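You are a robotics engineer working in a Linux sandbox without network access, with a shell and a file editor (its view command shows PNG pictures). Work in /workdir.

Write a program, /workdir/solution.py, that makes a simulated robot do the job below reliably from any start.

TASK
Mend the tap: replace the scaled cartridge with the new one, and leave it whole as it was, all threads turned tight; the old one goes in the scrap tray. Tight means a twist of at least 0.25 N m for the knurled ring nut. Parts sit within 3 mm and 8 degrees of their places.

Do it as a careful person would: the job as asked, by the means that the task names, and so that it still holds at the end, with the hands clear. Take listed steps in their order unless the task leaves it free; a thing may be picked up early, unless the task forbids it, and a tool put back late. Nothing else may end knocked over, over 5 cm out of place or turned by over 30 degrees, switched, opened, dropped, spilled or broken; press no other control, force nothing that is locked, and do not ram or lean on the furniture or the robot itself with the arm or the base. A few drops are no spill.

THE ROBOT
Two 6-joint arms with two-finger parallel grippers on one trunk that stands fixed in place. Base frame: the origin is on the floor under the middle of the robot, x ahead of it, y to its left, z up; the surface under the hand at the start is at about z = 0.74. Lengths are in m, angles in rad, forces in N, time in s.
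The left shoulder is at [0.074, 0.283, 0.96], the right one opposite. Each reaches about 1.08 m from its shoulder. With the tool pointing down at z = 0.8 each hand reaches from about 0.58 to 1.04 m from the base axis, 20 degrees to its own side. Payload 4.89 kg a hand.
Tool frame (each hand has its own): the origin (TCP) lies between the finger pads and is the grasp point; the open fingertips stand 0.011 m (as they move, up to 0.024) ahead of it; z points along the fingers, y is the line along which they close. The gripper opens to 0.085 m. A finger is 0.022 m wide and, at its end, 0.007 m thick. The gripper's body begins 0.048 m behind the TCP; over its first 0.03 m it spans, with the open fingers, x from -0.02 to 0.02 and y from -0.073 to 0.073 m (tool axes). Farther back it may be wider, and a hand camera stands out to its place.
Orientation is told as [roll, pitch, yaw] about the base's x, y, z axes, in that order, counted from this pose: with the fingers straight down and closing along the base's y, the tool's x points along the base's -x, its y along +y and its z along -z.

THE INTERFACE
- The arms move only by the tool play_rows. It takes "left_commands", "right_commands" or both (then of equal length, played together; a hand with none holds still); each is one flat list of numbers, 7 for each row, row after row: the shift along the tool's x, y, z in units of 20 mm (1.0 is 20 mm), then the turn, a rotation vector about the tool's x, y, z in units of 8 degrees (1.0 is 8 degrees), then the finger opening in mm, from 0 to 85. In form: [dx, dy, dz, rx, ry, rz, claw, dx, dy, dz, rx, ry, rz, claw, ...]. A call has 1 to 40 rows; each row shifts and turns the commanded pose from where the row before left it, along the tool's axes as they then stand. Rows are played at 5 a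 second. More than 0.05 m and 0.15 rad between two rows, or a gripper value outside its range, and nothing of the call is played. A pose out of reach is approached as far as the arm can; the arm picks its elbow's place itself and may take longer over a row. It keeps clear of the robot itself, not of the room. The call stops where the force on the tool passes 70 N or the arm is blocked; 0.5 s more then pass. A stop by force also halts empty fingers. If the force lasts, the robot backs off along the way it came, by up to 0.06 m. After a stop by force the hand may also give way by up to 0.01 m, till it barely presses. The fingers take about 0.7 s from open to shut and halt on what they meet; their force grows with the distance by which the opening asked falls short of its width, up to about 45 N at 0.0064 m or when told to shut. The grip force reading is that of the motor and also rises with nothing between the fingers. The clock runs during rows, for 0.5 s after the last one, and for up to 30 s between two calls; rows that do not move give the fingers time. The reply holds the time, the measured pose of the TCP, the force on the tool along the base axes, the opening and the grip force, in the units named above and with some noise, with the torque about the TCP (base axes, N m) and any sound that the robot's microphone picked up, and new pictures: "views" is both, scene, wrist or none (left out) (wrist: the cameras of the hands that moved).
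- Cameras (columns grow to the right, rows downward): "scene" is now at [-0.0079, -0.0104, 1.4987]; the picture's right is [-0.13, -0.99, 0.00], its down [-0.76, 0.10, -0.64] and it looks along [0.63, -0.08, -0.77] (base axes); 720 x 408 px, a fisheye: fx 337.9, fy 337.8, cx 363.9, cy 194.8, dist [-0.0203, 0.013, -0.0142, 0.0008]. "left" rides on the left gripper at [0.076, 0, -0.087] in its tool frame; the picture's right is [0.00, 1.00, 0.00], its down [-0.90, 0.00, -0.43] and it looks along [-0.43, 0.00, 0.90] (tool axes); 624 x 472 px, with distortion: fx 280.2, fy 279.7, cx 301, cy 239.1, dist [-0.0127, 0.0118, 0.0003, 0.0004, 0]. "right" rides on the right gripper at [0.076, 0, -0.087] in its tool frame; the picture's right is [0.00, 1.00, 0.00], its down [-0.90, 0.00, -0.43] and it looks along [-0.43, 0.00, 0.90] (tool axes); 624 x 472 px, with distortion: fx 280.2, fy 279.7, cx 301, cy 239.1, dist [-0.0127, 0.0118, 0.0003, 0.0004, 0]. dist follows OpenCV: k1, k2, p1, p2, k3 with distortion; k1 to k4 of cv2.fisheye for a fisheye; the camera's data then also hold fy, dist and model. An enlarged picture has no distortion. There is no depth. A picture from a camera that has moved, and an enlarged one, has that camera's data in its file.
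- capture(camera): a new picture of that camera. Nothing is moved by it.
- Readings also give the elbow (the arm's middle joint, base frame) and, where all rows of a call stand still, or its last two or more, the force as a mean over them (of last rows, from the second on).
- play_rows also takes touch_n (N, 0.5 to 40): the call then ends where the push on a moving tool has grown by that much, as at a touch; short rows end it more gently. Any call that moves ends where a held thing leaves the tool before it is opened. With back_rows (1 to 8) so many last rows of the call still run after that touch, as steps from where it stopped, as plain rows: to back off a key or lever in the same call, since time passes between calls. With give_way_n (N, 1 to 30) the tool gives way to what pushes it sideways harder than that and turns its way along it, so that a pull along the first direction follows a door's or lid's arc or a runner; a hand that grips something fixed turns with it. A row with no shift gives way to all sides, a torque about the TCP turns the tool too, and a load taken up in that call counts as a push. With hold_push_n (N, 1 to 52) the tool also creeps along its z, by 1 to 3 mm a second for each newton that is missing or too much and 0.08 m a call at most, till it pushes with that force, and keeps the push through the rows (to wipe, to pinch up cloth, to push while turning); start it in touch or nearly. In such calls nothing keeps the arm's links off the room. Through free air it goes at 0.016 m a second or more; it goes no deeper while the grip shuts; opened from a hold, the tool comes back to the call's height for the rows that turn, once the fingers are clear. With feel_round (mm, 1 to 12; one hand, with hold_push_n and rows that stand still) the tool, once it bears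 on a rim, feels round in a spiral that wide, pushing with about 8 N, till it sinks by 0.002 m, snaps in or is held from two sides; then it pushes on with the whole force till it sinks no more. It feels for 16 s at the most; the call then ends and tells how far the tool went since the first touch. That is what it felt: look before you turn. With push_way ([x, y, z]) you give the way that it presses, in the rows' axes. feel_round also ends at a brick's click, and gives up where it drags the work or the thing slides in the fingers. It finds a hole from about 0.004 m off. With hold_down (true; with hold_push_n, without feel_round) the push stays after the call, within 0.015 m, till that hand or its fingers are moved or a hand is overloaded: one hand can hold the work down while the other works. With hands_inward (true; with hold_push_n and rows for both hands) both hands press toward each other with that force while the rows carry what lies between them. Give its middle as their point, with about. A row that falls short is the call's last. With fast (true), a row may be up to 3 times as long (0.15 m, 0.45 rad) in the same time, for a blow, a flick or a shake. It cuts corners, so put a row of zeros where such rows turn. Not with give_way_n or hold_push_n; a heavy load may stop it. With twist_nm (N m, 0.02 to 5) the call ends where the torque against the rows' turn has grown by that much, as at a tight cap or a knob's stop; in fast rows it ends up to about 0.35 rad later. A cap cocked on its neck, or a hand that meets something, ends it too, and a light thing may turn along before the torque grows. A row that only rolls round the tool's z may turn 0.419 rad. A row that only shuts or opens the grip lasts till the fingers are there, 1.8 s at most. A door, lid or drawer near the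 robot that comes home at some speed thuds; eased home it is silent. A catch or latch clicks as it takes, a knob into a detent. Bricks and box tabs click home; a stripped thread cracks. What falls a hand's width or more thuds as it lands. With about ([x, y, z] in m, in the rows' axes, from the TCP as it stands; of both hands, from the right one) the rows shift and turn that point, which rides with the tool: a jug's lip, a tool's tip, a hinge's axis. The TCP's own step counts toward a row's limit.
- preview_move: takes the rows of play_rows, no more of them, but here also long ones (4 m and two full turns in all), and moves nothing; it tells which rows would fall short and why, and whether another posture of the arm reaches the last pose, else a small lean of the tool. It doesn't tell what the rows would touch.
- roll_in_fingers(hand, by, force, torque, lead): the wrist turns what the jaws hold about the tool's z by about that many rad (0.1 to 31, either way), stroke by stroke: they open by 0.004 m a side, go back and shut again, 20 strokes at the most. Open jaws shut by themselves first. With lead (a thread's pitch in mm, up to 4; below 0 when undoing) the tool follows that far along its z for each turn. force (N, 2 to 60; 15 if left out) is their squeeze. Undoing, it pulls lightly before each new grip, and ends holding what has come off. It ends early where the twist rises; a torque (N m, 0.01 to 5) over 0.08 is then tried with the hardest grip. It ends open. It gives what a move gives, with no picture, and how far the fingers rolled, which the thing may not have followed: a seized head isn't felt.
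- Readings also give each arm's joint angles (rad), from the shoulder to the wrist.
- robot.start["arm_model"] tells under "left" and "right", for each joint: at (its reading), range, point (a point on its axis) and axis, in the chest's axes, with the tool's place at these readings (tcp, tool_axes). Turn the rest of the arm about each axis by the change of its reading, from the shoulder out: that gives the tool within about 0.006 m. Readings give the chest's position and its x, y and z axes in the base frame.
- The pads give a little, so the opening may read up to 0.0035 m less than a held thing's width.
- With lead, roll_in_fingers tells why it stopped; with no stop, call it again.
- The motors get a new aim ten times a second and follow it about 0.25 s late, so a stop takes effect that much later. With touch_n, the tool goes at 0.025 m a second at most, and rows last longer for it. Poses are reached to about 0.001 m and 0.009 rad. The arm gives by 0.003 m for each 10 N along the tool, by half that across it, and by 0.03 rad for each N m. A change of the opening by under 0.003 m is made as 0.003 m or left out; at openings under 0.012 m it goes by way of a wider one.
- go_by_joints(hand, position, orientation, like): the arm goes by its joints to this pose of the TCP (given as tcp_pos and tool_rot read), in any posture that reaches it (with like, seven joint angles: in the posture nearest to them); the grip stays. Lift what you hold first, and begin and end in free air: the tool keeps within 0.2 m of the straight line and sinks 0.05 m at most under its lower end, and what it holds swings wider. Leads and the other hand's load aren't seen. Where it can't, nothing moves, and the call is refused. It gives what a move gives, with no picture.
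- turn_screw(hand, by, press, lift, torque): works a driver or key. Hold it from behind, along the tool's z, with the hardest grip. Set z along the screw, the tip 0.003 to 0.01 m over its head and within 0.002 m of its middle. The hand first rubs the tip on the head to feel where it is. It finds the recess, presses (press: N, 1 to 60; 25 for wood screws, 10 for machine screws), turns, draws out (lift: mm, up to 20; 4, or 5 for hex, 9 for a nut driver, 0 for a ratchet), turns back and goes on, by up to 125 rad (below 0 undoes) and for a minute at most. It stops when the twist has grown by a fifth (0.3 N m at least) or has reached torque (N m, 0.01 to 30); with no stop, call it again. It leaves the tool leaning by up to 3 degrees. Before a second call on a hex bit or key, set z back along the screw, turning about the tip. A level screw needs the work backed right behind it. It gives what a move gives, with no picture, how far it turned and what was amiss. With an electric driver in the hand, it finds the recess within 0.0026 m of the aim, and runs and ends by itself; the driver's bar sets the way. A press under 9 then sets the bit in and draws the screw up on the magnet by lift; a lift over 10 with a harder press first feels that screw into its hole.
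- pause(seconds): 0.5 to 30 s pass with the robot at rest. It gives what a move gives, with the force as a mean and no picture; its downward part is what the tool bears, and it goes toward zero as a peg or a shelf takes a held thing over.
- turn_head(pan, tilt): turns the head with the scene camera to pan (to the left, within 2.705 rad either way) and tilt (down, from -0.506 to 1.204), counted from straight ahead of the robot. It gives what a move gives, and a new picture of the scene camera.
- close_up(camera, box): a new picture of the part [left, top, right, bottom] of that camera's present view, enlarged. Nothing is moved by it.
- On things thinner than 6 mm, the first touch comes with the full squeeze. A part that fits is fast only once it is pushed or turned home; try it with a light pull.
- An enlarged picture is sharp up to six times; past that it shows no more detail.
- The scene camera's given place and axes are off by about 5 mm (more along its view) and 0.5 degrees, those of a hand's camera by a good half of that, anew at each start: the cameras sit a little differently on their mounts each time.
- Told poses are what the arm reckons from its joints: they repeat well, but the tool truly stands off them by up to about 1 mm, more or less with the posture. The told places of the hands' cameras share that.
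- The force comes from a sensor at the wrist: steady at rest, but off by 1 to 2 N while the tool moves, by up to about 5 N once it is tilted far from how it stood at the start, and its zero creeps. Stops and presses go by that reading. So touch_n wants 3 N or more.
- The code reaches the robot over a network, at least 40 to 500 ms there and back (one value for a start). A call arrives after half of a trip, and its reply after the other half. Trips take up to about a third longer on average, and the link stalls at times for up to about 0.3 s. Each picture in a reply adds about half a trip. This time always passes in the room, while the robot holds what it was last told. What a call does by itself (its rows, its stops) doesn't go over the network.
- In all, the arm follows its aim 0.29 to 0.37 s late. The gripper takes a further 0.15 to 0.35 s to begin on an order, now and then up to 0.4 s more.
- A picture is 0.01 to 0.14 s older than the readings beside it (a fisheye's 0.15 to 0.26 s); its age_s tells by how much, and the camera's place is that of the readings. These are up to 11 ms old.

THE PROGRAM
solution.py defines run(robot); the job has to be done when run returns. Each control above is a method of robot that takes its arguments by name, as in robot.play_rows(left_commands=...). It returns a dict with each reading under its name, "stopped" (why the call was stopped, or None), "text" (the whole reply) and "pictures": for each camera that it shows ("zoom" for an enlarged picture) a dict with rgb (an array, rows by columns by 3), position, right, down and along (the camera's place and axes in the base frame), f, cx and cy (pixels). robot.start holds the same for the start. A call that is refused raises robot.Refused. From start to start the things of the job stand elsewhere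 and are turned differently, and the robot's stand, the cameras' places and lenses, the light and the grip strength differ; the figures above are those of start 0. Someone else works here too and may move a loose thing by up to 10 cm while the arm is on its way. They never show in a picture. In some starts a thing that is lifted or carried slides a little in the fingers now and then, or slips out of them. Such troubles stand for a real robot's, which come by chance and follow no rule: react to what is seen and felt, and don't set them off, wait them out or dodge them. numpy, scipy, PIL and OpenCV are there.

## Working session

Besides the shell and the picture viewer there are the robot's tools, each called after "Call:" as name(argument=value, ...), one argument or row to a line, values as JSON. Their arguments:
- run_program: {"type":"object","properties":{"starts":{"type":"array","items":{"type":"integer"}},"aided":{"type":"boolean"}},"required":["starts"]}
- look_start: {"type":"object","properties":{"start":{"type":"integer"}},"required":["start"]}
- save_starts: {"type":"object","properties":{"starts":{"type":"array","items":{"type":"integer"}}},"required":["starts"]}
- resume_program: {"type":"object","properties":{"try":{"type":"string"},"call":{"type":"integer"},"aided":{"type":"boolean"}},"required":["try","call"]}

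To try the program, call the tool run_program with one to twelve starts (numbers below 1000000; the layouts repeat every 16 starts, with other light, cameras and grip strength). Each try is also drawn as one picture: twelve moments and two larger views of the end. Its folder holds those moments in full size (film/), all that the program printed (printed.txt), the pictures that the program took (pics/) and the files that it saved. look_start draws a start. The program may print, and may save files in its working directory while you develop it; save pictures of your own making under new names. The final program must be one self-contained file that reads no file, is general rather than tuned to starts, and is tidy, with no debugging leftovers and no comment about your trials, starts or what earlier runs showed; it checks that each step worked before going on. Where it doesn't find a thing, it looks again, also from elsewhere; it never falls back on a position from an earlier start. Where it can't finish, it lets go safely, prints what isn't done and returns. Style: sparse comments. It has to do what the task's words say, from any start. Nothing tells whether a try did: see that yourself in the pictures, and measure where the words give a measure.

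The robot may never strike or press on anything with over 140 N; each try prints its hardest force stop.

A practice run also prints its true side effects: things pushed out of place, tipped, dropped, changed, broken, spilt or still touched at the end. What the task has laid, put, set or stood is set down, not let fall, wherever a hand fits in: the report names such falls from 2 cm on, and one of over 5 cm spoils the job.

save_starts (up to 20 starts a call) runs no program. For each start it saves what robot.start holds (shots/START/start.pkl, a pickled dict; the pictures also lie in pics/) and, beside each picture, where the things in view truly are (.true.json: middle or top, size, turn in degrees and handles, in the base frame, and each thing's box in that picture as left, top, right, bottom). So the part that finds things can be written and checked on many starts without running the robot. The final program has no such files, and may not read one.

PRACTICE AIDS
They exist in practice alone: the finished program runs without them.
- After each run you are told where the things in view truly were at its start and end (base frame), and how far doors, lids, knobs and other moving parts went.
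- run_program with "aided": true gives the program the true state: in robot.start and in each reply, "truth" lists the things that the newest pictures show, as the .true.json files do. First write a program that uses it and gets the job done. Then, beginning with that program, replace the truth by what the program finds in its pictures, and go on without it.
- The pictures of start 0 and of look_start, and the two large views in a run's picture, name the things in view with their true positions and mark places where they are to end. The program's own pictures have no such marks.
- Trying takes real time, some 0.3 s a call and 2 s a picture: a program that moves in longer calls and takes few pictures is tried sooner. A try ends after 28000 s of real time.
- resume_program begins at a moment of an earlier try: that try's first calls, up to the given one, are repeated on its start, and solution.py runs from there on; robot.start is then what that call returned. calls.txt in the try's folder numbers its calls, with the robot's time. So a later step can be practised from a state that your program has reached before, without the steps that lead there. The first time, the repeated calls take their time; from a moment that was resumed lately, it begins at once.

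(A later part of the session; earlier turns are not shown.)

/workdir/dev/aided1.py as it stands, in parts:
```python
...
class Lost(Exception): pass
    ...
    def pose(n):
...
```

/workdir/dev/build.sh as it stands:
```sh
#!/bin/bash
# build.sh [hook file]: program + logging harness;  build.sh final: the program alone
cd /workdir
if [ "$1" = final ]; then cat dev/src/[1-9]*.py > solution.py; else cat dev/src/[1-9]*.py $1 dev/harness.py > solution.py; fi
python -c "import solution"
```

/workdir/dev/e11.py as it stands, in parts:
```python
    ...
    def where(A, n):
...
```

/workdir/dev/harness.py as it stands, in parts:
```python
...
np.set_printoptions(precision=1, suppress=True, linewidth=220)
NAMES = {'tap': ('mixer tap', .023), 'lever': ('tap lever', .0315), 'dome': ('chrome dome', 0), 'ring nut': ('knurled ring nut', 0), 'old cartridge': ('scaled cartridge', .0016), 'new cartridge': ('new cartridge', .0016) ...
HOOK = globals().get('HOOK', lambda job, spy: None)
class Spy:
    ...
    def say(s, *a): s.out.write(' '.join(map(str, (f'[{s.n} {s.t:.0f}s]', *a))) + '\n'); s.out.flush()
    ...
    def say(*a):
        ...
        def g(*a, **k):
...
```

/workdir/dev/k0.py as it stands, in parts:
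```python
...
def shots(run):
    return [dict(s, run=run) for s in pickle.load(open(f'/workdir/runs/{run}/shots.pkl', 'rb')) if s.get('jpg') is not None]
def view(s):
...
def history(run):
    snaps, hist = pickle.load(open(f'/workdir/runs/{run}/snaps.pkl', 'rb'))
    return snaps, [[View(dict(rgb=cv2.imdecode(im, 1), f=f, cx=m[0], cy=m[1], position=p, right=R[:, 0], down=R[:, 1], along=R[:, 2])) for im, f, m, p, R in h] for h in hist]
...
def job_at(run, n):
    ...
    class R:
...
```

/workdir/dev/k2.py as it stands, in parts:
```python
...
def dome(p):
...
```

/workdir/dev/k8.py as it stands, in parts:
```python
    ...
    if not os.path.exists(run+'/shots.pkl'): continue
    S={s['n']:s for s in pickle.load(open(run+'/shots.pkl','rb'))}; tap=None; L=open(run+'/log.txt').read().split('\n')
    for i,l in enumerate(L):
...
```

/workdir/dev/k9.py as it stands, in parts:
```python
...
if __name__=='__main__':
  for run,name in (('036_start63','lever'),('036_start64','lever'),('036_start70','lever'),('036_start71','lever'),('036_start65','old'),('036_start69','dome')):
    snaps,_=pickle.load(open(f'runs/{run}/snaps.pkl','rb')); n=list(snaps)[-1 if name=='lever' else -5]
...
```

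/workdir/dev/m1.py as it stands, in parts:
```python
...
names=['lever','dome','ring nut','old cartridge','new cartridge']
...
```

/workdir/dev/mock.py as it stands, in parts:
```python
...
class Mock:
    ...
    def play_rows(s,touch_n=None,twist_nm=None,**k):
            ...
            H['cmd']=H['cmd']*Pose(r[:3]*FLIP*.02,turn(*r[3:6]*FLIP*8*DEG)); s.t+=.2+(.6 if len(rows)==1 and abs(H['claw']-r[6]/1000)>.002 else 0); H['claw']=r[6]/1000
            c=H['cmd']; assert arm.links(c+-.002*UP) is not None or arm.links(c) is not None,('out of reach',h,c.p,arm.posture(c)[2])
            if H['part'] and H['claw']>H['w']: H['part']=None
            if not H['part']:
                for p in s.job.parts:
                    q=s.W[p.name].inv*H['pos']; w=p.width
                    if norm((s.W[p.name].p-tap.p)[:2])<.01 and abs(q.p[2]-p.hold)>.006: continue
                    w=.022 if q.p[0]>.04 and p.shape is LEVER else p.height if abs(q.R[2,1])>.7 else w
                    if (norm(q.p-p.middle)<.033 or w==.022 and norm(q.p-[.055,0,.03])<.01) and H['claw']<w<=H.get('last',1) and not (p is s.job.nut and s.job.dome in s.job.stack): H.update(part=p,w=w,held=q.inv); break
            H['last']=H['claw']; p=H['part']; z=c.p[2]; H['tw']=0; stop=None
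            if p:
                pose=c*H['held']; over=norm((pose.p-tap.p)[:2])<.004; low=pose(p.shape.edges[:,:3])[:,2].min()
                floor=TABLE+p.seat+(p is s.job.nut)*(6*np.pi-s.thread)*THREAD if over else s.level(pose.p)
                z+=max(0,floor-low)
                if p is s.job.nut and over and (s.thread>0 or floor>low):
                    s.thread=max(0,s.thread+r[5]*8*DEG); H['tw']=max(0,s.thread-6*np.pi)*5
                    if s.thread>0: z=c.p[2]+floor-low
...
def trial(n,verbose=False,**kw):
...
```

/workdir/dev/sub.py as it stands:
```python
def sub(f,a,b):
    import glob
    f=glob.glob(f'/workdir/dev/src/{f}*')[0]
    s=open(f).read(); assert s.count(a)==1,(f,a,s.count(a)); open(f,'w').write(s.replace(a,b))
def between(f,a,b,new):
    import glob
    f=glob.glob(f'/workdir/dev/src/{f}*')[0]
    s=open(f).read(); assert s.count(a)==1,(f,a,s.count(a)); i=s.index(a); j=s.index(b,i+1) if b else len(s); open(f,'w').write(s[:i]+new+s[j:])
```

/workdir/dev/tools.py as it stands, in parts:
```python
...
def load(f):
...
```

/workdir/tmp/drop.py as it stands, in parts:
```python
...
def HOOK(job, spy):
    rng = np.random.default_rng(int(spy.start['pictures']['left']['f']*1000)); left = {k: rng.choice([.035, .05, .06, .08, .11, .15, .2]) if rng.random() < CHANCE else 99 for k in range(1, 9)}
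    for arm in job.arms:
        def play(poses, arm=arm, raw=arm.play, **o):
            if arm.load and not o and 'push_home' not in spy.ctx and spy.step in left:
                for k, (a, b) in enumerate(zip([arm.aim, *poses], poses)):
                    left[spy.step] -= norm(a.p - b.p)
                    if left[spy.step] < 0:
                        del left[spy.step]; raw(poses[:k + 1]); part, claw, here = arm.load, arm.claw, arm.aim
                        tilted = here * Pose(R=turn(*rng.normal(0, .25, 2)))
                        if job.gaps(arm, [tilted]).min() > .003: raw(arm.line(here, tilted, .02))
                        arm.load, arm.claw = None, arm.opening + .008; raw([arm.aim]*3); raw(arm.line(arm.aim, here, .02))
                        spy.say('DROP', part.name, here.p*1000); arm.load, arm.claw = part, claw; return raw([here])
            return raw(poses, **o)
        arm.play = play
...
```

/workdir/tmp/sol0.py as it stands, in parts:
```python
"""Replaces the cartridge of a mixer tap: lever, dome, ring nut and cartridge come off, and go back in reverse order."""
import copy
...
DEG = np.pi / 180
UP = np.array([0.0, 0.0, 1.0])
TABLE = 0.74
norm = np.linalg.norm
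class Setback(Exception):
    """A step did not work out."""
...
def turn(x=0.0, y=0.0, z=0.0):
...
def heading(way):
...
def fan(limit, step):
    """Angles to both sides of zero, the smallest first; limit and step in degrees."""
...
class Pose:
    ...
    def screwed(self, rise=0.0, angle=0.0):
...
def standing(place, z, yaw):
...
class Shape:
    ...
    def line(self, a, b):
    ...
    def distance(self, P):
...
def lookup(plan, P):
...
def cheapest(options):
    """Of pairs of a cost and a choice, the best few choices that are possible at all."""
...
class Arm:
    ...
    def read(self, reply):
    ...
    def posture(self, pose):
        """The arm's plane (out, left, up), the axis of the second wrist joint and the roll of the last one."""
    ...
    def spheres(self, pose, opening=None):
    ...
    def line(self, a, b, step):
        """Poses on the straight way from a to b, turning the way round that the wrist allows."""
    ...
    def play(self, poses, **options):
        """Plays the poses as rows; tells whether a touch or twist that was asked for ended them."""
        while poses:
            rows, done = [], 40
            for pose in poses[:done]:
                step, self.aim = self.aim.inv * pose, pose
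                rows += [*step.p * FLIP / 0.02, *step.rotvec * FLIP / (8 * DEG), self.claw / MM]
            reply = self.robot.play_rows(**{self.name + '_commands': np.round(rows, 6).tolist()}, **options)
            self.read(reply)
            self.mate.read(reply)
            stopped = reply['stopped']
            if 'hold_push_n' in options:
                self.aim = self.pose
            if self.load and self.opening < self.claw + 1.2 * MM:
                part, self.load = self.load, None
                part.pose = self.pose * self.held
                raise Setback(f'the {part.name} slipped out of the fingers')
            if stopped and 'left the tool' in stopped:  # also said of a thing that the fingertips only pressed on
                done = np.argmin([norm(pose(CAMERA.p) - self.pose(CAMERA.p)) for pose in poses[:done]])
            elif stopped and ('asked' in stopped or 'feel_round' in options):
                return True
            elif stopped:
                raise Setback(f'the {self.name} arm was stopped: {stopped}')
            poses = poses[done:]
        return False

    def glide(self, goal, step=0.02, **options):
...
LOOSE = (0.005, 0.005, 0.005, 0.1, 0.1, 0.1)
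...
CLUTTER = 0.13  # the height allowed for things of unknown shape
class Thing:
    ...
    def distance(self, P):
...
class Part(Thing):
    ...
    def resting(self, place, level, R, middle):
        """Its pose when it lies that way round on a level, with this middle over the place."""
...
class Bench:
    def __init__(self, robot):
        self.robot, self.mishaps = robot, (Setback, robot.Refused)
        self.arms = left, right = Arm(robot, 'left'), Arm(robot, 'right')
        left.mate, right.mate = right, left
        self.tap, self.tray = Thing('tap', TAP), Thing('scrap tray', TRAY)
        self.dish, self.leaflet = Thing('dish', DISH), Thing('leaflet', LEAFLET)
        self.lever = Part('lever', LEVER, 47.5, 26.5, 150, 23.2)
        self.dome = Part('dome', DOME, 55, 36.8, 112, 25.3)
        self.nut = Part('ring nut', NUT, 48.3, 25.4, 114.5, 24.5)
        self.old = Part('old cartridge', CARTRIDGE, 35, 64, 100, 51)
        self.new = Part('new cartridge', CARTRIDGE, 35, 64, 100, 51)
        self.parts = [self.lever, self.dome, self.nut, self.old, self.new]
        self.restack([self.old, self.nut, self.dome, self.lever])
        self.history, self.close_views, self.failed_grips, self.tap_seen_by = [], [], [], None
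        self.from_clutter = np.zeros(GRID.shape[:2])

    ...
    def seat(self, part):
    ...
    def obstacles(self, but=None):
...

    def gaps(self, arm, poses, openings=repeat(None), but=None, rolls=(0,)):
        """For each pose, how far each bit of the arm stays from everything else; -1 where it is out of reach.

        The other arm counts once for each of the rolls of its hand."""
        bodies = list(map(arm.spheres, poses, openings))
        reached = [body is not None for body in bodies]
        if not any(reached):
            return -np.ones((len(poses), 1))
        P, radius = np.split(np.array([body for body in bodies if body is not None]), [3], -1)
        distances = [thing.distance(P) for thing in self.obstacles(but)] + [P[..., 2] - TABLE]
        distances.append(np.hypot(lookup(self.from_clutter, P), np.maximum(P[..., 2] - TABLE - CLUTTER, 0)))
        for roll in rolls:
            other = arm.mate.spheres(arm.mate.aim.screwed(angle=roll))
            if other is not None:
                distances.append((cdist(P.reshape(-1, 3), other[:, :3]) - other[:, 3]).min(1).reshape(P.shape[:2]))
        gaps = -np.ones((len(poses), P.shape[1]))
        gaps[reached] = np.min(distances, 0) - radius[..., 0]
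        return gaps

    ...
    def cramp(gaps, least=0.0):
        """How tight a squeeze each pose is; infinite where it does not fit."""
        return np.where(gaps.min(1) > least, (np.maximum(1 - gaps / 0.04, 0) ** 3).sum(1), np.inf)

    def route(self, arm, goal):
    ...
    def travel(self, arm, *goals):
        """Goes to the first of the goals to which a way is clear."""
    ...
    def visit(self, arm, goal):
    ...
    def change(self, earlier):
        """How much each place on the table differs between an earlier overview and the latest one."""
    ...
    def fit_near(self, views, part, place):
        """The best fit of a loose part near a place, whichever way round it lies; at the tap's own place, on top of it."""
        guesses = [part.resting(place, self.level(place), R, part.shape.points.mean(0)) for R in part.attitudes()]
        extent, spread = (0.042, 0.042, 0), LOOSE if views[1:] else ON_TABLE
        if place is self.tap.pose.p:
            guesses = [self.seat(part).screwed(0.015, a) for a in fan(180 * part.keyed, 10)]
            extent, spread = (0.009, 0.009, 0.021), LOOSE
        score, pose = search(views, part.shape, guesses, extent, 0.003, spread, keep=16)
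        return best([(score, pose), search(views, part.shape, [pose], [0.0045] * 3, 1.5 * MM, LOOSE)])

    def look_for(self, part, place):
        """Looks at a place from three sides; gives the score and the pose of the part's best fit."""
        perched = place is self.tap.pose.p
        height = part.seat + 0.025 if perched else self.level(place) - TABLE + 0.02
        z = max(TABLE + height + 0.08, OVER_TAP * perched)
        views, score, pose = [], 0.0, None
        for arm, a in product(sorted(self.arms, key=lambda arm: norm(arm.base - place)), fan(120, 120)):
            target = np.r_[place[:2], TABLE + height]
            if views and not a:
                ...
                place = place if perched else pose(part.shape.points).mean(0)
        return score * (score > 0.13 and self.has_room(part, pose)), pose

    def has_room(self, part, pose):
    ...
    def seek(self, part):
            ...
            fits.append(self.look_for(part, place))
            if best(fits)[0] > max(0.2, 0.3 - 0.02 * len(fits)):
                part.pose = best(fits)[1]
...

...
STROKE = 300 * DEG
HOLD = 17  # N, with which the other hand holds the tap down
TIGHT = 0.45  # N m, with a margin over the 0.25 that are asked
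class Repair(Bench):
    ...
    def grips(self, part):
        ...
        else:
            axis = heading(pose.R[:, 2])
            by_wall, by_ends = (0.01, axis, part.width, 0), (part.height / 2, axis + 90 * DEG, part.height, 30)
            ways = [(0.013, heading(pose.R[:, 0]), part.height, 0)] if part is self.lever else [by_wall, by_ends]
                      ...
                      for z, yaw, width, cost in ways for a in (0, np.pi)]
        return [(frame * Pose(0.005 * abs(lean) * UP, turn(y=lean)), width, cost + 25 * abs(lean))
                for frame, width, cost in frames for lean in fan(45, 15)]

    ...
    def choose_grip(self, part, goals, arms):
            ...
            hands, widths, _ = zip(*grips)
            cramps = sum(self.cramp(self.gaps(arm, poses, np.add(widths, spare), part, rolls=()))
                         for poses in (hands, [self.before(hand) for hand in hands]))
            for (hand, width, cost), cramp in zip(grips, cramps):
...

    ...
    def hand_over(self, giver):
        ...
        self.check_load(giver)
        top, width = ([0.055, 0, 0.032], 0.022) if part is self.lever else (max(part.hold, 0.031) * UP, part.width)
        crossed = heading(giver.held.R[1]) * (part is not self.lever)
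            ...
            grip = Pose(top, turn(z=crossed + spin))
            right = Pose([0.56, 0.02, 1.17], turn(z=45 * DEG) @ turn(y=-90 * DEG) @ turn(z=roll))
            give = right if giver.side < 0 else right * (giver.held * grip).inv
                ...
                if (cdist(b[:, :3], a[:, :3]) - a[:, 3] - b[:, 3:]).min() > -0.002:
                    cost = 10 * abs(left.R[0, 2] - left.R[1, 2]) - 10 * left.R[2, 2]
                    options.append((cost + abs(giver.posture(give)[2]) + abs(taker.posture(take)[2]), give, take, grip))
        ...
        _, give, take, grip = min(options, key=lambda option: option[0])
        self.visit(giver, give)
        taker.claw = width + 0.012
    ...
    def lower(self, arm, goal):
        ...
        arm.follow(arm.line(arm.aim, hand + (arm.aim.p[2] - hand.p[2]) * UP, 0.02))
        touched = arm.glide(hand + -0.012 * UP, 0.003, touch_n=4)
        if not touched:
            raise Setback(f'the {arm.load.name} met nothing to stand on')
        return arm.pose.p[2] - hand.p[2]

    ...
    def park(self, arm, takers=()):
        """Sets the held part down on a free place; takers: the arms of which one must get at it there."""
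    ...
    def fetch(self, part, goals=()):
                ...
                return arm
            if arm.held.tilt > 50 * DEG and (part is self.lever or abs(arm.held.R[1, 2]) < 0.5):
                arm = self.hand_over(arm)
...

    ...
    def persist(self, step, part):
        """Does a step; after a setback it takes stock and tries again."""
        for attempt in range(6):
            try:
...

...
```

```bash
cd /workdir && cp -r dev/src tmp/src_036 && PYTHONPATH=dev python - <<'EOF'
from sub import *
sub(3, "                part.pose = self.pose * self.held\n", "                part.pose = standing(self.pose(self.held.p), TABLE, 0)\n")
sub(4, "def gaps(self, arm, poses, openings=repeat(None), but=None, rolls=(0,)):", "def gaps(self, arm, poses, openings=repeat(None), rolls=(0,)):")
sub(4, "for thing in self.obstacles(but)] + [P[..., 2] - TABLE]", "for thing in self.obstacles()] + [P[..., 2] - TABLE]")
sub(4, """        return np.where(gaps.min(1) > least, (np.maximum(1 - gaps / 0.04, 0) ** 3).sum(1), np.inf)
""", """        squeeze = (np.maximum(1 - gaps / 0.04, 0) ** 3).sum(1) + 20 * (gaps.min(1) < 0)
        return np.where(gaps.min(1) > least, squeeze, np.inf)
""")
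sub(5, """            cramps = sum(self.cramp(self.gaps(arm, poses, np.add(widths, spare), part, rolls=()))
""", """            cramps = sum(self.cramp(self.gaps(arm, poses, np.add(widths, spare), rolls=()), -0.002)
""")
between(5, "        else:\n            axis = heading(pose.R[:, 2])", "        return [(frame * Pose(0.005", """            if part is self.lever:
                frames += [((pose * top * Pose([0.045, 0, 0.002])).screwed(angle=a), BLADE, 20) for a in (0, np.pi)]
        else:
            axis = heading(pose.R[:, 2])
            by_wall = 0.002 if part is self.lever else 0.01, axis, part.width, 0
            by_ends = part.height / 2, axis + 90 * DEG, part.height, 30
            frames = [(Pose(pose(z * UP) + 0.008 * UP, turn(z=yaw + a)), width, cost + 3 * a)
                      for z, yaw, width, cost in (by_wall, by_ends) for a in (0, np.pi)]
""")
sub(5, "HOLD = 17  #", "BLADE = 0.0215  # the width of the lever's arm\nHOLD = 17  #")
between(5, "        top, width = ([0.055, 0, 0.032], 0.022)", "            right = Pose([0.56, 0.02", """        tops = [(Pose(max(part.hold, 0.031) * UP, turn(z=heading(giver.held.R[1]))), part.width)]
        if part is self.lever:
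            tops = [(Pose(0.031 * UP), part.width), (Pose([0.055, 0, 0.032]), BLADE)]
        options = []
        for (top, width), spin, roll in product(tops, (0, np.pi), fan(180, 15)):
            grip = top.screwed(angle=spin)
""")
between(5, "                    cost = 10 * abs(left.R[0, 2]", "        self.visit(giver, give)", """                    cost = 10 * abs(left.R[0, 2] - left.R[1, 2]) - 10 * left.R[2, 2] + 100 * top.p[0]
                    cost += abs(giver.posture(give)[2]) + abs(taker.posture(take)[2])
                    options.append((cost, (give, take, grip, width)))
        if not options:
            return giver
        give, take, grip, width = cheapest(options)[0]
""")
sub(5, "if arm.held.tilt > 50 * DEG and (part is self.lever or abs(arm.held.R[1, 2]) < 0.5):", "if arm.held.tilt > 50 * DEG and abs(arm.held.R[1, 2]) < 0.5:")
sub(5, """        touched = arm.glide(hand + -0.012 * UP, 0.003, touch_n=4)
        if not touched:
""", """        if not arm.glide(hand + -0.03 * UP, 0.003, touch_n=4):
""")
sub(5, "for attempt in range(6):", "for attempt in range(10):")
# perched, tilted
sub(4, """            guesses = [self.seat(part).screwed(0.015, a) for a in fan(180 * part.keyed, 10)]
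            extent, spread = (0.009, 0.009, 0.021), LOOSE
""", """            guesses = [self.seat(part).screwed(0.015, a) * Pose([0.01 * tilt, 0, 0], turn(y=tilt))
                       for tilt in ((0,) if part.keyed else (0, 0.22, 0.44, 0.66))
                       for a in fan(180 if part.keyed or tilt else 0, 10)]
            extent, spread = (0.009, 0.009, 0.021), LOOSE
""")
EOF
cat > dev/k10.py <<'EOF'
import sys; sys.path.insert(0,'dev')
from k0 import *
import time
np.set_printoptions(precision=3,suppress=True,linewidth=200)
for run,n in (('036_start68',120),('036_start69',152)):
    snaps,_=pickle.load(open(f'runs/{run}/snaps.pkl','rb')); k=min(x for x in snaps if x>n)
    job=job_at(run,k); sh=[s for s in shots(run) if s['n']<=n and 'look_for' in s['ctx']][-3:]
    V=[view(s) for s in sh]; print([s['n'] for s in sh], sh[-1]['truth']['chrome dome'])
    for m in (1,2,3):
        t=time.time(); sc,p=job.fit_near(V[:m],job.dome,job.tap.pose.p); print(m,round(sc,2),p.p,p(job.dome.middle),round(p.tilt/DEG),round(time.time()-t,1))
    job.dome.pose=p; g=job.choose_grip(job.dome,(),job.arms); print(g[0].name,g[1].p,g[1].tilt/DEG,(g[1].inv*p).tilt/DEG,g[3], lookup(job.change(job.history[0]),p(job.dome.middle)))
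EOF
python dev/k10.py
```

```text
[114, 117, 120] {'name': 'chrome dome', 'centre': [0.721, 0.011, 0.888], 'size': [0.055, 0.055, 0.037], 'yaw': 82.0, 'tilt': 40, 'foot_top_z': [0.856, 0.921], 'n': 120}
1 0.55 [ 0.719 -0.002  0.876] [0.72 0.01 0.89] 41 0.5
2 0.49 [ 0.719 -0.001  0.875] [0.72  0.011 0.889] 40 0.8
3 0.43 [ 0.72  -0.001  0.875] [0.721 0.011 0.889] 40 1.2
left [0.721 0.015 0.894] 39.83707510002109 2.2588727439225506e-06 0.02 1.1993103e-06
[147, 149, 152] {'name': 'chrome dome', 'centre': [0.879, 0.133, 0.889], 'size': [0.055, 0.055, 0.037], 'yaw': 36.0, 'tilt': 38, 'foot_top_z': [0.853, 0.926], 'n': 152}
1 0.4 [0.866 0.13  0.876] [0.878 0.132 0.891] 39 0.5
2 0.43 [0.867 0.13  0.876] [0.878 0.132 0.89 ] 39 0.8
3 0.42 [0.867 0.13  0.876] [0.878 0.132 0.89 ] 39 1.2
left [0.885 0.133 0.898] 25.49665735926967 44.99999999999998 0.02 0.00017673556
```

```bash
cd /workdir && cat > dev/k11.py <<'EOF'
import sys,re,os; sys.path.insert(0,'dev')
from k0 import *
np.set_printoptions(precision=3,suppress=True,linewidth=200)
N={'lever':'tap lever','dome':'chrome dome','ring nut':'knurled ring nut','old cartridge':'scaled cartridge','new cartridge':'new cartridge'}
for d in sorted(glob.glob(f'runs/{sys.argv[1]}*')):
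    run=os.path.basename(d)
    if not os.path.exists(d+'/snaps.pkl') or 'look_for' not in open(d+'/log.txt').read(): continue
    L=pickle.load(open(d+'/shots.pkl','rb')); snaps,H=pickle.load(open(d+'/snaps.pkl','rb'))
    job=job_at(run,max(snaps)); _,hist=history(run); out=[]
    for m in re.finditer(r'\[(\d+) \d+s\] +look_for ([a-z ]+) \[.*?\] ([\d.]+)',open(d+'/log.txt').read()):
        n,name,sc=int(m[1]),m[2],float(m[3])
        if sc<.18: continue
        s=[s for s in L if s['n']<=n][-1]; part=[p for p in job.parts if p.name==name][0]; _,p,R=max(s['fits'],key=lambda f:f[0]); pose=Pose(p,R)
        job.history=hist[:sum(x['cam']=='scene' and x['n']<=n for x in L)]
        c=pose(part.shape.points).mean(0); t=s['truth'][N[name]]
        good=norm(c-t['centre'])<(.03 if name=='lever' else .012) and abs(pose.tilt/DEG-t['tilt'])<15
        out.append(f"{name[:4]} {'T' if good else 'F'} {sc} ch {lookup(job.change(hist[0]),pose(part.middle)):.2f}")
    print(run,' | '.join(out))
EOF
python dev/k11.py 03[456]
```

```text
034_start39 leve T 0.4 ch 2.20
034_start45 leve T 0.33 ch 2.18
034_start46 ring T 0.47 ch 0.00 | new  T 0.44 ch 0.00
035_start55 dome T 0.4 ch 2.55
035_start56 dome T 0.32 ch 2.64
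035_start57 ring T 0.6 ch 2.87
035_start58 ring T 0.53 ch 2.54
035_start61 new  T 0.53 ch 1.12 | ring T 0.5 ch 2.48
036_start62 leve T 0.29 ch 2.02 | dome F 0.2 ch 0.00 | dome T 0.28 ch 0.86 | dome T 0.39 ch 0.84 | dome T 0.41 ch 0.85 | dome T 0.38 ch 0.78 | old  T 0.35 ch 2.10
036_start63 leve T 0.4 ch 2.73 | leve T 0.44 ch 2.78 | leve T 0.43 ch 2.77 | leve T 0.43 ch 2.78 | leve T 0.44 ch 2.78
036_start64 leve T 0.42 ch 0.94 | leve T 0.44 ch 0.95 | leve T 0.45 ch 0.94 | leve T 0.43 ch 0.94 | leve T 0.44 ch 0.95
036_start65 leve T 0.41 ch 2.27 | dome T 0.39 ch 0.00 | old  F 0.21 ch 2.68 | old  F 0.23 ch 0.50 | old  F 0.23 ch 0.49 | old  F 0.23 ch 0.50 | old  F 0.19 ch 0.01 | old  F 0.24 ch 0.37
036_start67 leve T 0.33 ch 2.29 | leve T 0.31 ch 2.54
036_start68 leve T 0.34 ch 0.94 | dome F 0.2 ch 2.37 | dome F 0.2 ch 0.03 | dome F 0.24 ch 0.05 | dome F 0.22 ch 0.09 | dome F 0.19 ch 0.00 | dome F 0.22 ch 0.83 | dome F 0.25 ch 0.09 | dome F 0.21 ch 0.05 | dome F 0.24 ch 0.00
036_start69 leve T 0.39 ch 2.83 | dome F 0.47 ch 0.58 | dome F 0.27 ch 0.53 | dome F 0.27 ch 0.59 | dome F 0.31 ch 0.14 | dome F 0.2 ch 0.00 | dome F 0.19 ch 0.05 | dome F 0.25 ch 0.00 | dome F 0.27 ch 0.00
036_start70 leve T 0.39 ch 1.58 | leve T 0.35 ch 1.54 | leve T 0.33 ch 1.55 | leve T 0.34 ch 1.54 | leve T 0.33 ch 1.57
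036_start71 leve T 0.35 ch 2.73 | leve T 0.39 ch 2.44 | leve T 0.35 ch 2.38 | leve T 0.3 ch 2.38 | leve T 0.35 ch 2.39
036_start72 leve T 0.29 ch 1.71
```

```bash
cd /workdir && PYTHONPATH=dev python - <<'EOF'
from sub import *
sub(4, """        return score * (score > 0.13 and self.has_room(part, pose)), pose
""", """        if score < 0.13 or not self.has_room(part, pose):
            return 0.0, pose
        changed = perched or lookup(self.change(self.history[0]), pose(part.middle)) > 0.6
        return score * (1 if changed else 0.6) * (1 if views[1:] else 0.7), pose
""")
sub(4, "max(0.2, 0.3 - 0.02 * len(fits))", "max(0.17, 0.29 - 0.012 * len(fits))")
EOF
cat > tmp/lay.py <<'EOF'

MOST = 14
def HOOK(job, spy):
    rng = np.random.default_rng(int(spy.start['pictures']['scene']['rgb'].sum())); todo = {1, 2, 3, 5}
    raw, offer = job.set_down, job.offer
    def set_down(arm, goal):
        if spy.step not in todo: return raw(arm, goal)
        todo.discard(spy.step); part = arm.load; opts = []
        for a, s, h in product(fan(180, 20), (-1, 1), (.003, .012, .025)):
            R = turn(z=a) @ (turn(x=s*66*DEG) if part is job.lever else turn(y=s*(60 if part is job.new else 76)*DEG))
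            hand = part.resting(goal.p, TABLE + h, R @ arm.held.R, part.middle) * arm.held.inv
            opts.append((1000*h + job.cramp(job.gaps(arm, [hand, hand.screwed(.06)]), .006 if part is job.lever else .002).sum() + rng.random(), hand))
        job.travel(arm, *cheapest(opts))
        arm.load = None; arm.grip(arm.opening + .008); arm.glide(arm.aim.screwed(.06), .01)
        part.pose = standing(goal.p, TABLE, 0); spy.say('DROP', part.name, goal.p*1000)
        raise Setback('laid on its side')
    def off(arm, part):
        if spy.step in todo: job.park(arm)
        return offer(arm, part)
    job.set_down, job.offer = set_down, off
EOF
sed -i "s/spy.start\['pictures'\]\['left'\]\['f'\]\*1000/spy.start['pictures']['scene']['rgb'].sum()/" tmp/drop.py
sed -i "s/w==.022 and norm(q.p-\[.055,0,.03\])<.01/w==.022 and norm(q.p-[.05,0,.02])<.025/" dev/mock.py
(timeout 560 python dev/m1.py d 0 24 > tmp/a.txt 2>&1 &) ; timeout 560 python dev/m1.py d 24 48 > tmp/b.txt 2>&1; sleep 15; cat tmp/a.txt tmp/b.txt | cut -c1-260
```

```text
0 FAIL t=440 calls=143 pics=68 cpu=17 {'seed': 0, 'drop': ('new cartridge', 9)} new cartridge at [0.953 0.104 0.757] tilt 90 | Setback: the new cartridge slipped out of the fingers Setback: the right arm finds no clear way Setback: the right arm finds no clear
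1 OK  t=774 calls=290 pics=86 cpu=12 {'seed': 1, 'drop': ('dome', 6)} dome at [ 0.742 -0.052  0.777] tilt 180 | 1
2 OK  t=789 calls=289 pics=90 cpu=10 {'seed': 2, 'drop': ('new cartridge', 7)} new cartridge at [0.673 0.003 0.757] tilt 90 | 1
3 OK  t=712 calls=260 pics=80 cpu=9 {'seed': 3, 'drop': ('old cartridge', 5)} old cartridge at [0.602 0.012 0.739] tilt 0 | 1
4 OK  t=786 calls=284 pics=88 cpu=11 {'seed': 4, 'drop': ('dome', 3)} dome at [0.78  0.106 0.777] tilt 180 | 1
5 OK  t=699 calls=258 pics=76 cpu=9 {'seed': 5, 'drop': ('old cartridge', 1)} old cartridge at [0.861 0.062 0.782] tilt 90 | 1
6 OK  t=738 calls=269 pics=85 cpu=10 {'seed': 6, 'drop': ('ring nut', 1)} ring nut at [ 0.862 -0.009  0.74 ] tilt 0 | 1
7 OK  t=778 calls=281 pics=86 cpu=12 {'seed': 7, 'drop': ('ring nut', 4)} ring nut at [0.803 0.084 0.791] tilt 180 | 1
8 OK  t=763 calls=280 pics=85 cpu=12 {'seed': 8, 'drop': ('lever', 1)} lever at [0.747 0.229 0.789] tilt 90 | 1
9 OK  t=709 calls=259 pics=79 cpu=10 {'seed': 9, 'drop': ('dome', 2)} dome at [0.822 0.052 0.74 ] tilt 0 | 1
10 OK  t=726 calls=265 pics=85 cpu=9 {'seed': 10, 'drop': ('old cartridge', 1)} old cartridge at [ 0.778 -0.054  0.782] tilt 90 | 1
11 OK  t=718 calls=262 pics=82 cpu=10 {'seed': 11, 'drop': ('old cartridge', 2)} old cartridge at [ 0.656 -0.124  0.739] tilt 0 | 1
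12 OK  t=750 calls=281 pics=86 cpu=11 {'seed': 12, 'drop': ('dome', 4)} dome at [0.675 0.205 0.777] tilt 180 | 1
13 OK  t=697 calls=260 pics=80 cpu=8 {'seed': 13, 'drop': ('old cartridge', 4)} old cartridge at [ 0.816 -0.16   0.782] tilt 90 | 1
14 OK  t=703 calls=261 pics=79 cpu=9 {'seed': 14, 'drop': ('lever', 9)} lever at [ 0.739 -0.04   0.765] tilt 0 | 1
15 OK  t=755 calls=282 pics=85 cpu=12 {'seed': 15, 'drop': ('ring nut', 5)} ring nut at [ 0.656 -0.05   0.766] tilt 180 | 1
0 OK  t=728 calls=267 pics=80 cpu=12 {'seed': 16, 'drop': ('ring nut', 4)} ring nut at [0.818 0.134 0.765] tilt 0 | 1
1 OK  t=751 calls=278 pics=83 cpu=12 {'seed': 17, 'drop': ('old cartridge', 3)} old cartridge at [0.873 0.154 0.757] tilt 90 | 1
2 OK  t=645 calls=245 pics=72 cpu=8 {'seed': 18, 'drop': ('new cartridge', 11)} | 0
3 OK  t=774 calls=282 pics=85 cpu=11 {'seed': 19, 'drop': ('new cartridge', 7)} new cartridge at [0.587 0.234 0.757] tilt 90 | 1
4 OK  t=697 calls=258 pics=78 cpu=10 {'seed': 20, 'drop': ('dome', 3)} dome at [0.615 0.071 0.74 ] tilt 0 | 1
5 OK  t=702 calls=258 pics=78 cpu=10 {'seed': 21, 'drop': ('new cartridge', 7)} new cartridge at [0.893 0.365 0.739] tilt 0 | 1
6 OK  t=784 calls=283 pics=88 cpu=12 {'seed': 22, 'drop': ('lever', 5)} lever at [ 0.783 -0.204  0.766] tilt 177 | 1
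7 OK  t=698 calls=257 pics=77 cpu=9 {'seed': 23, 'drop': ('new cartridge', 1)} new cartridge at [0.716 0.248 0.739] tilt 0 | 1
8 OK  t=798 calls=291 pics=87 cpu=12 {'seed': 24, 'drop': ('dome', 4)} dome at [0.65  0.285 0.777] tilt 180 | 1
9 OK  t=779 calls=282 pics=85 cpu=11 {'seed': 25, 'drop': ('ring nut', 4)} ring nut at [ 0.824 -0.086  0.766] tilt 180 | 1
10 OK  t=677 calls=249 pics=76 cpu=8 {'seed': 26, 'drop': ('old cartridge', 10)} | 0
11 OK  t=715 calls=262 pics=82 cpu=9 {'seed': 27, 'drop': ('old cartridge', 2)} old cartridge at [ 0.706 -0.168  0.764] tilt 0 | 1
12 OK  t=679 calls=257 pics=77 cpu=9 {'seed': 28, 'drop': ('old cartridge', 1)} old cartridge at [0.639 0.158 0.739] tilt 0 | 1
13 OK  t=772 calls=282 pics=87 cpu=12 {'seed': 29, 'drop': ('ring nut', 9)} ring nut at [ 0.81  -0.167  0.791] tilt 180 | 1
14 OK  t=710 calls=260 pics=80 cpu=10 {'seed': 30, 'drop': ('ring nut', 10)} ring nut at [ 0.688 -0.08   0.74 ] tilt 0 | 1
15 OK  t=749 calls=281 pics=84 cpu=11 {'seed': 31, 'drop': ('dome', 3)} dome at [0.854 0.172 0.767] tilt 90 | 1
0 OK  t=722 calls=263 pics=81 cpu=10 {'seed': 32, 'drop': ('new cartridge', 8)} new cartridge at [ 0.7   -0.022  0.739] tilt 0 | 1
1 OK  t=687 calls=259 pics=79 cpu=10 {'seed': 33, 'drop': ('ring nut', 10)} ring nut at [0.719 0.309 0.74 ] tilt 0 | 1
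2 OK  t=757 calls=283 pics=86 cpu=12 {'seed': 34, 'drop': ('ring nut', 10)} ring nut at [0.87  0.018 0.789] tilt 90 | 1
3 OK  t=729 calls=265 pics=81 cpu=9 {'seed': 35, 'drop': ('old cartridge', 11)} old cartridge at [0.762 0.    0.739] tilt 0 | 1
4 FAIL t=315 calls=95 pics=59 cpu=10 {'seed': 36, 'drop': ('lever', 4)} lever at [0.566 0.063 0.766] tilt 177 | Setback: the lever slipped out of the fingers Setback: no hand can get at the lever Setback: no hand can get at the lever Setback: no hand can get a
5 OK  t=752 calls=279 pics=82 cpu=11 {'seed': 37, 'drop': ('dome', 4)} dome at [0.794 0.135 0.792] tilt 90 | 1
6 OK  t=783 calls=287 pics=90 cpu=11 {'seed': 38, 'drop': ('dome', 4)} dome at [0.523 0.097 0.777] tilt 180 | 1
7 OK  t=778 calls=281 pics=86 cpu=11 {'seed': 39, 'drop': ('ring nut', 4)} ring nut at [0.824 0.073 0.789] tilt 90 | 1
8 OK  t=699 calls=258 pics=76 cpu=11 {'seed': 40, 'drop': ('ring nut', 10)} ring nut at [0.79  0.105 0.765] tilt 0 | 1
9 OK  t=798 calls=288 pics=89 cpu=11 {'seed': 41, 'drop': ('dome', 10)} dome at [ 0.739 -0.105  0.792] tilt 90 | 1
10 OK  t=676 calls=249 pics=76 cpu=8 {'seed': 42, 'drop': ('new cartridge', 10)} | 0
11 OK  t=725 calls=264 pics=83 cpu=11 {'seed': 43, 'drop': ('old cartridge', 4)} old cartridge at [ 0.859 -0.184  0.757] tilt 90 | 1
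12 OK  t=684 calls=256 pics=76 cpu=9 {'seed': 44, 'drop': ('old cartridge', 2)} old cartridge at [0.823 0.057 0.764] tilt 0 | 1
13 OK  t=781 calls=285 pics=90 cpu=12 {'seed': 45, 'drop': ('dome', 1)} dome at [ 0.67  -0.303  0.767] tilt 90 | 1
14 OK  t=635 calls=241 pics=68 cpu=8 {'seed': 46, 'drop': ('old cartridge', 10)} | 0
15 OK  t=756 calls=282 pics=85 cpu=12 {'seed': 47, 'drop': ('lever', 1)} lever at [ 0.683 -0.074  0.764] tilt 90 | 1
```

```bash
cd /workdir && cat > dev/m2.py <<'EOF'
import sys; seed=int(sys.argv[2]); sys.argv=[0,sys.argv[1],seed,seed]
exec(open('/workdir/dev/m1.py').read())
seed=sys.argv[2]; r=np.random.default_rng(seed+999); kw={}
if 'd' in mode: kw['drop']=(names[r.integers(5)],int(r.integers(1,12)))
if 'm' in mode: kw['move']=(['lever','dome','ring nut','new cartridge'][r.integers(4)],int(r.integers(0,400)))
raw=Bench.travel; c=[0]
def why(job,arm,pose):
    b=arm.spheres(pose)
    if b is None: return -1,'reach'
    P,r=b[:,:3],b[:,3]; o=arm.mate.spheres(arm.mate.aim)
    d={t.name:t.distance(P)-r for t in job.obstacles()}; d['table']=P[:,2]-TABLE-r; d['clutter']=np.hypot(lookup(job.from_clutter,P),np.maximum(P[:,2]-TABLE-CLUTTER,0))-r; d['mate']=(cdist(P,o[:,:3])-o[:,3]).min(1)-r
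    k=min(d,key=lambda k:d[k].min()); return round(float(d[k].min()*1000)),f'{k}#{d[k].argmin()}'
def travel(s,arm,*g):
    try: return raw(s,arm,*g)
    except Setback:
        c[0]+=1
        if c[0]<3:
            print([f.name for f in traceback.extract_stack()[-7:]],len(g),arm.aim.p,arm.aim.rotvec)
            if g: print(g[0].p,g[0].rotvec,[why(s,arm,p) for p in [arm.aim]+arm.line(arm.aim,g[0],.05)])
        raise
Bench.travel=travel
trial(seed%16,True,seed=seed,**kw)
EOF
python dev/m2.py d 0 | cut -c1-1200
```

```text
['trial', 'work', 'persist', 'fit', 'offer', 'visit', 'travel'] 1 [0.776 0.09  0.968] [-0.    -0.     0.529]
[0.774 0.065 0.951] [0.    0.    0.604] [(38, 'clutter#0'), (38, 'clutter#0')]
['work', 'persist', 'fit', 'fetch', 'park', 'carry', 'travel'] 0 [0.949 0.095 0.817] [ 0.748  0.524 -1.807]
0 FAIL t=440 calls=143 pics=68 cpu=19 {'seed': 0, 'drop': ('new cartridge', 9)} new cartridge at [0.953 0.104 0.757] tilt 90 | (h-93,35) L:leve ->[0.72 0.21]27 (h-78,35) L:dome ->[0.89 0.2 ]27 (h-78,35) L:ring ->[ 0.705 -0.085]57 (h-78,35) L:old  ->[ 0.665 -0.227]27 L:new  Setback: the new cartridge slipped out of the fingers R:new  Setback: the right arm finds no clear way Setback: the right arm finds no clear way Setback: the right arm finds no clear way Setback: the right arm finds no clear way Setback: the right arm finds no clear way Setback: the right arm finds no clear way Setback: the right arm finds no clear way Setback: the right arm finds no clear way Setback: the right arm finds no clear way Not done: fit the new cartridge Not done: fit the ring nut Not done: fit the dome Not done: fit the lever
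```

```bash
cd /workdir && cat >> dev/m2.py <<'EOF'
EOF
sed -i 's/^Bench.travel=travel/Bench.travel=travel\nrc=Repair.carry\ndef carry(s,arm,places,*a):\n    print("carry",arm.name,arm.load.name,len(places),round(arm.held.tilt\/DEG),[p[:2] for p in places[:4]]); return rc(s,arm,places,*a)\nRepair.carry=carry/' dev/m2.py; python dev/m2.py d 0 | cut -c1-300 | head -9
```

```text
carry left lever 25 0 [array([0.72, 0.21]), array([0.745, 0.21 ]), array([0.695, 0.205]), array([0.77 , 0.215])]
carry left dome 25 0 [array([0.89, 0.2 ]), array([0.865, 0.205]), array([ 0.705, -0.085]), array([0.905, 0.22 ])]
carry left ring nut 25 0 [array([ 0.705, -0.085]), array([ 0.685, -0.07 ]), array([ 0.685, -0.045]), array([ 0.73, -0.09])]
carry left old cartridge 25 0 [array([ 0.665, -0.227]), array([ 0.678, -0.226]), array([ 0.652, -0.228]), array([ 0.691, -0.225])]
['trial', 'work', 'persist', 'fit', 'offer', 'visit', 'travel'] 1 [0.776 0.09  0.968] [-0.    -0.     0.529]
[0.774 0.065 0.951] [0.    0.    0.604] [(38, 'clutter#0'), (38, 'clutter#0')]
carry right new cartridge 25 45 [array([ 0.815, -0.095]), array([ 0.815, -0.12 ]), array([ 0.84, -0.09]), array([ 0.84 , -0.115])]
['persist', 'fit', 'fetch', 'park', 'carry', 'carry', 'travel'] 0 [0.949 0.095 0.817] [ 0.748  0.524 -1.807]
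carry right new cartridge 25 45 [array([ 0.69, -0.41]), array([ 0.69 , -0.385]), array([ 0.715, -0.4  ]), array([ 0.665, -0.405])]
```

```bash
cd /workdir && PYTHONPATH=dev python - <<'EOF'
from sub import *
between(5, "        part, options = arm.load, []\n        attitude = turn(", "        self.travel(arm, *[goal * arm.held.inv + height", """        part, options = arm.load, []
        for attitude in turn(z=self.tap.pose.yaw + arm.held.yaw * (not part.keyed)), part.pose.R:
            for place, cost in zip(places, costs):
                goals = [part.resting(place, place[2], turn(z=a) @ attitude, part.middle) for a in fan(180, 30)]
                cramps = sum(self.cramp(self.gaps(arm, [goal * arm.held.inv + rise * UP for goal in goals]))
                             for rise in (0.004, 0.07))
                options += zip(cost + 0.1 * cramps + 0.03 * np.arange(len(goals)), goals)
            if cheapest(options):
                break
""")
EOF
python dev/m1.py d 0 1 | cut -c1-400; dev/build.sh tmp/lay.py
```

```text
0 OK  t=836 calls=299 pics=93 cpu=13 {'seed': 0, 'drop': ('new cartridge', 9)} new cartridge at [0.953 0.104 0.757] tilt 90 | 1
```

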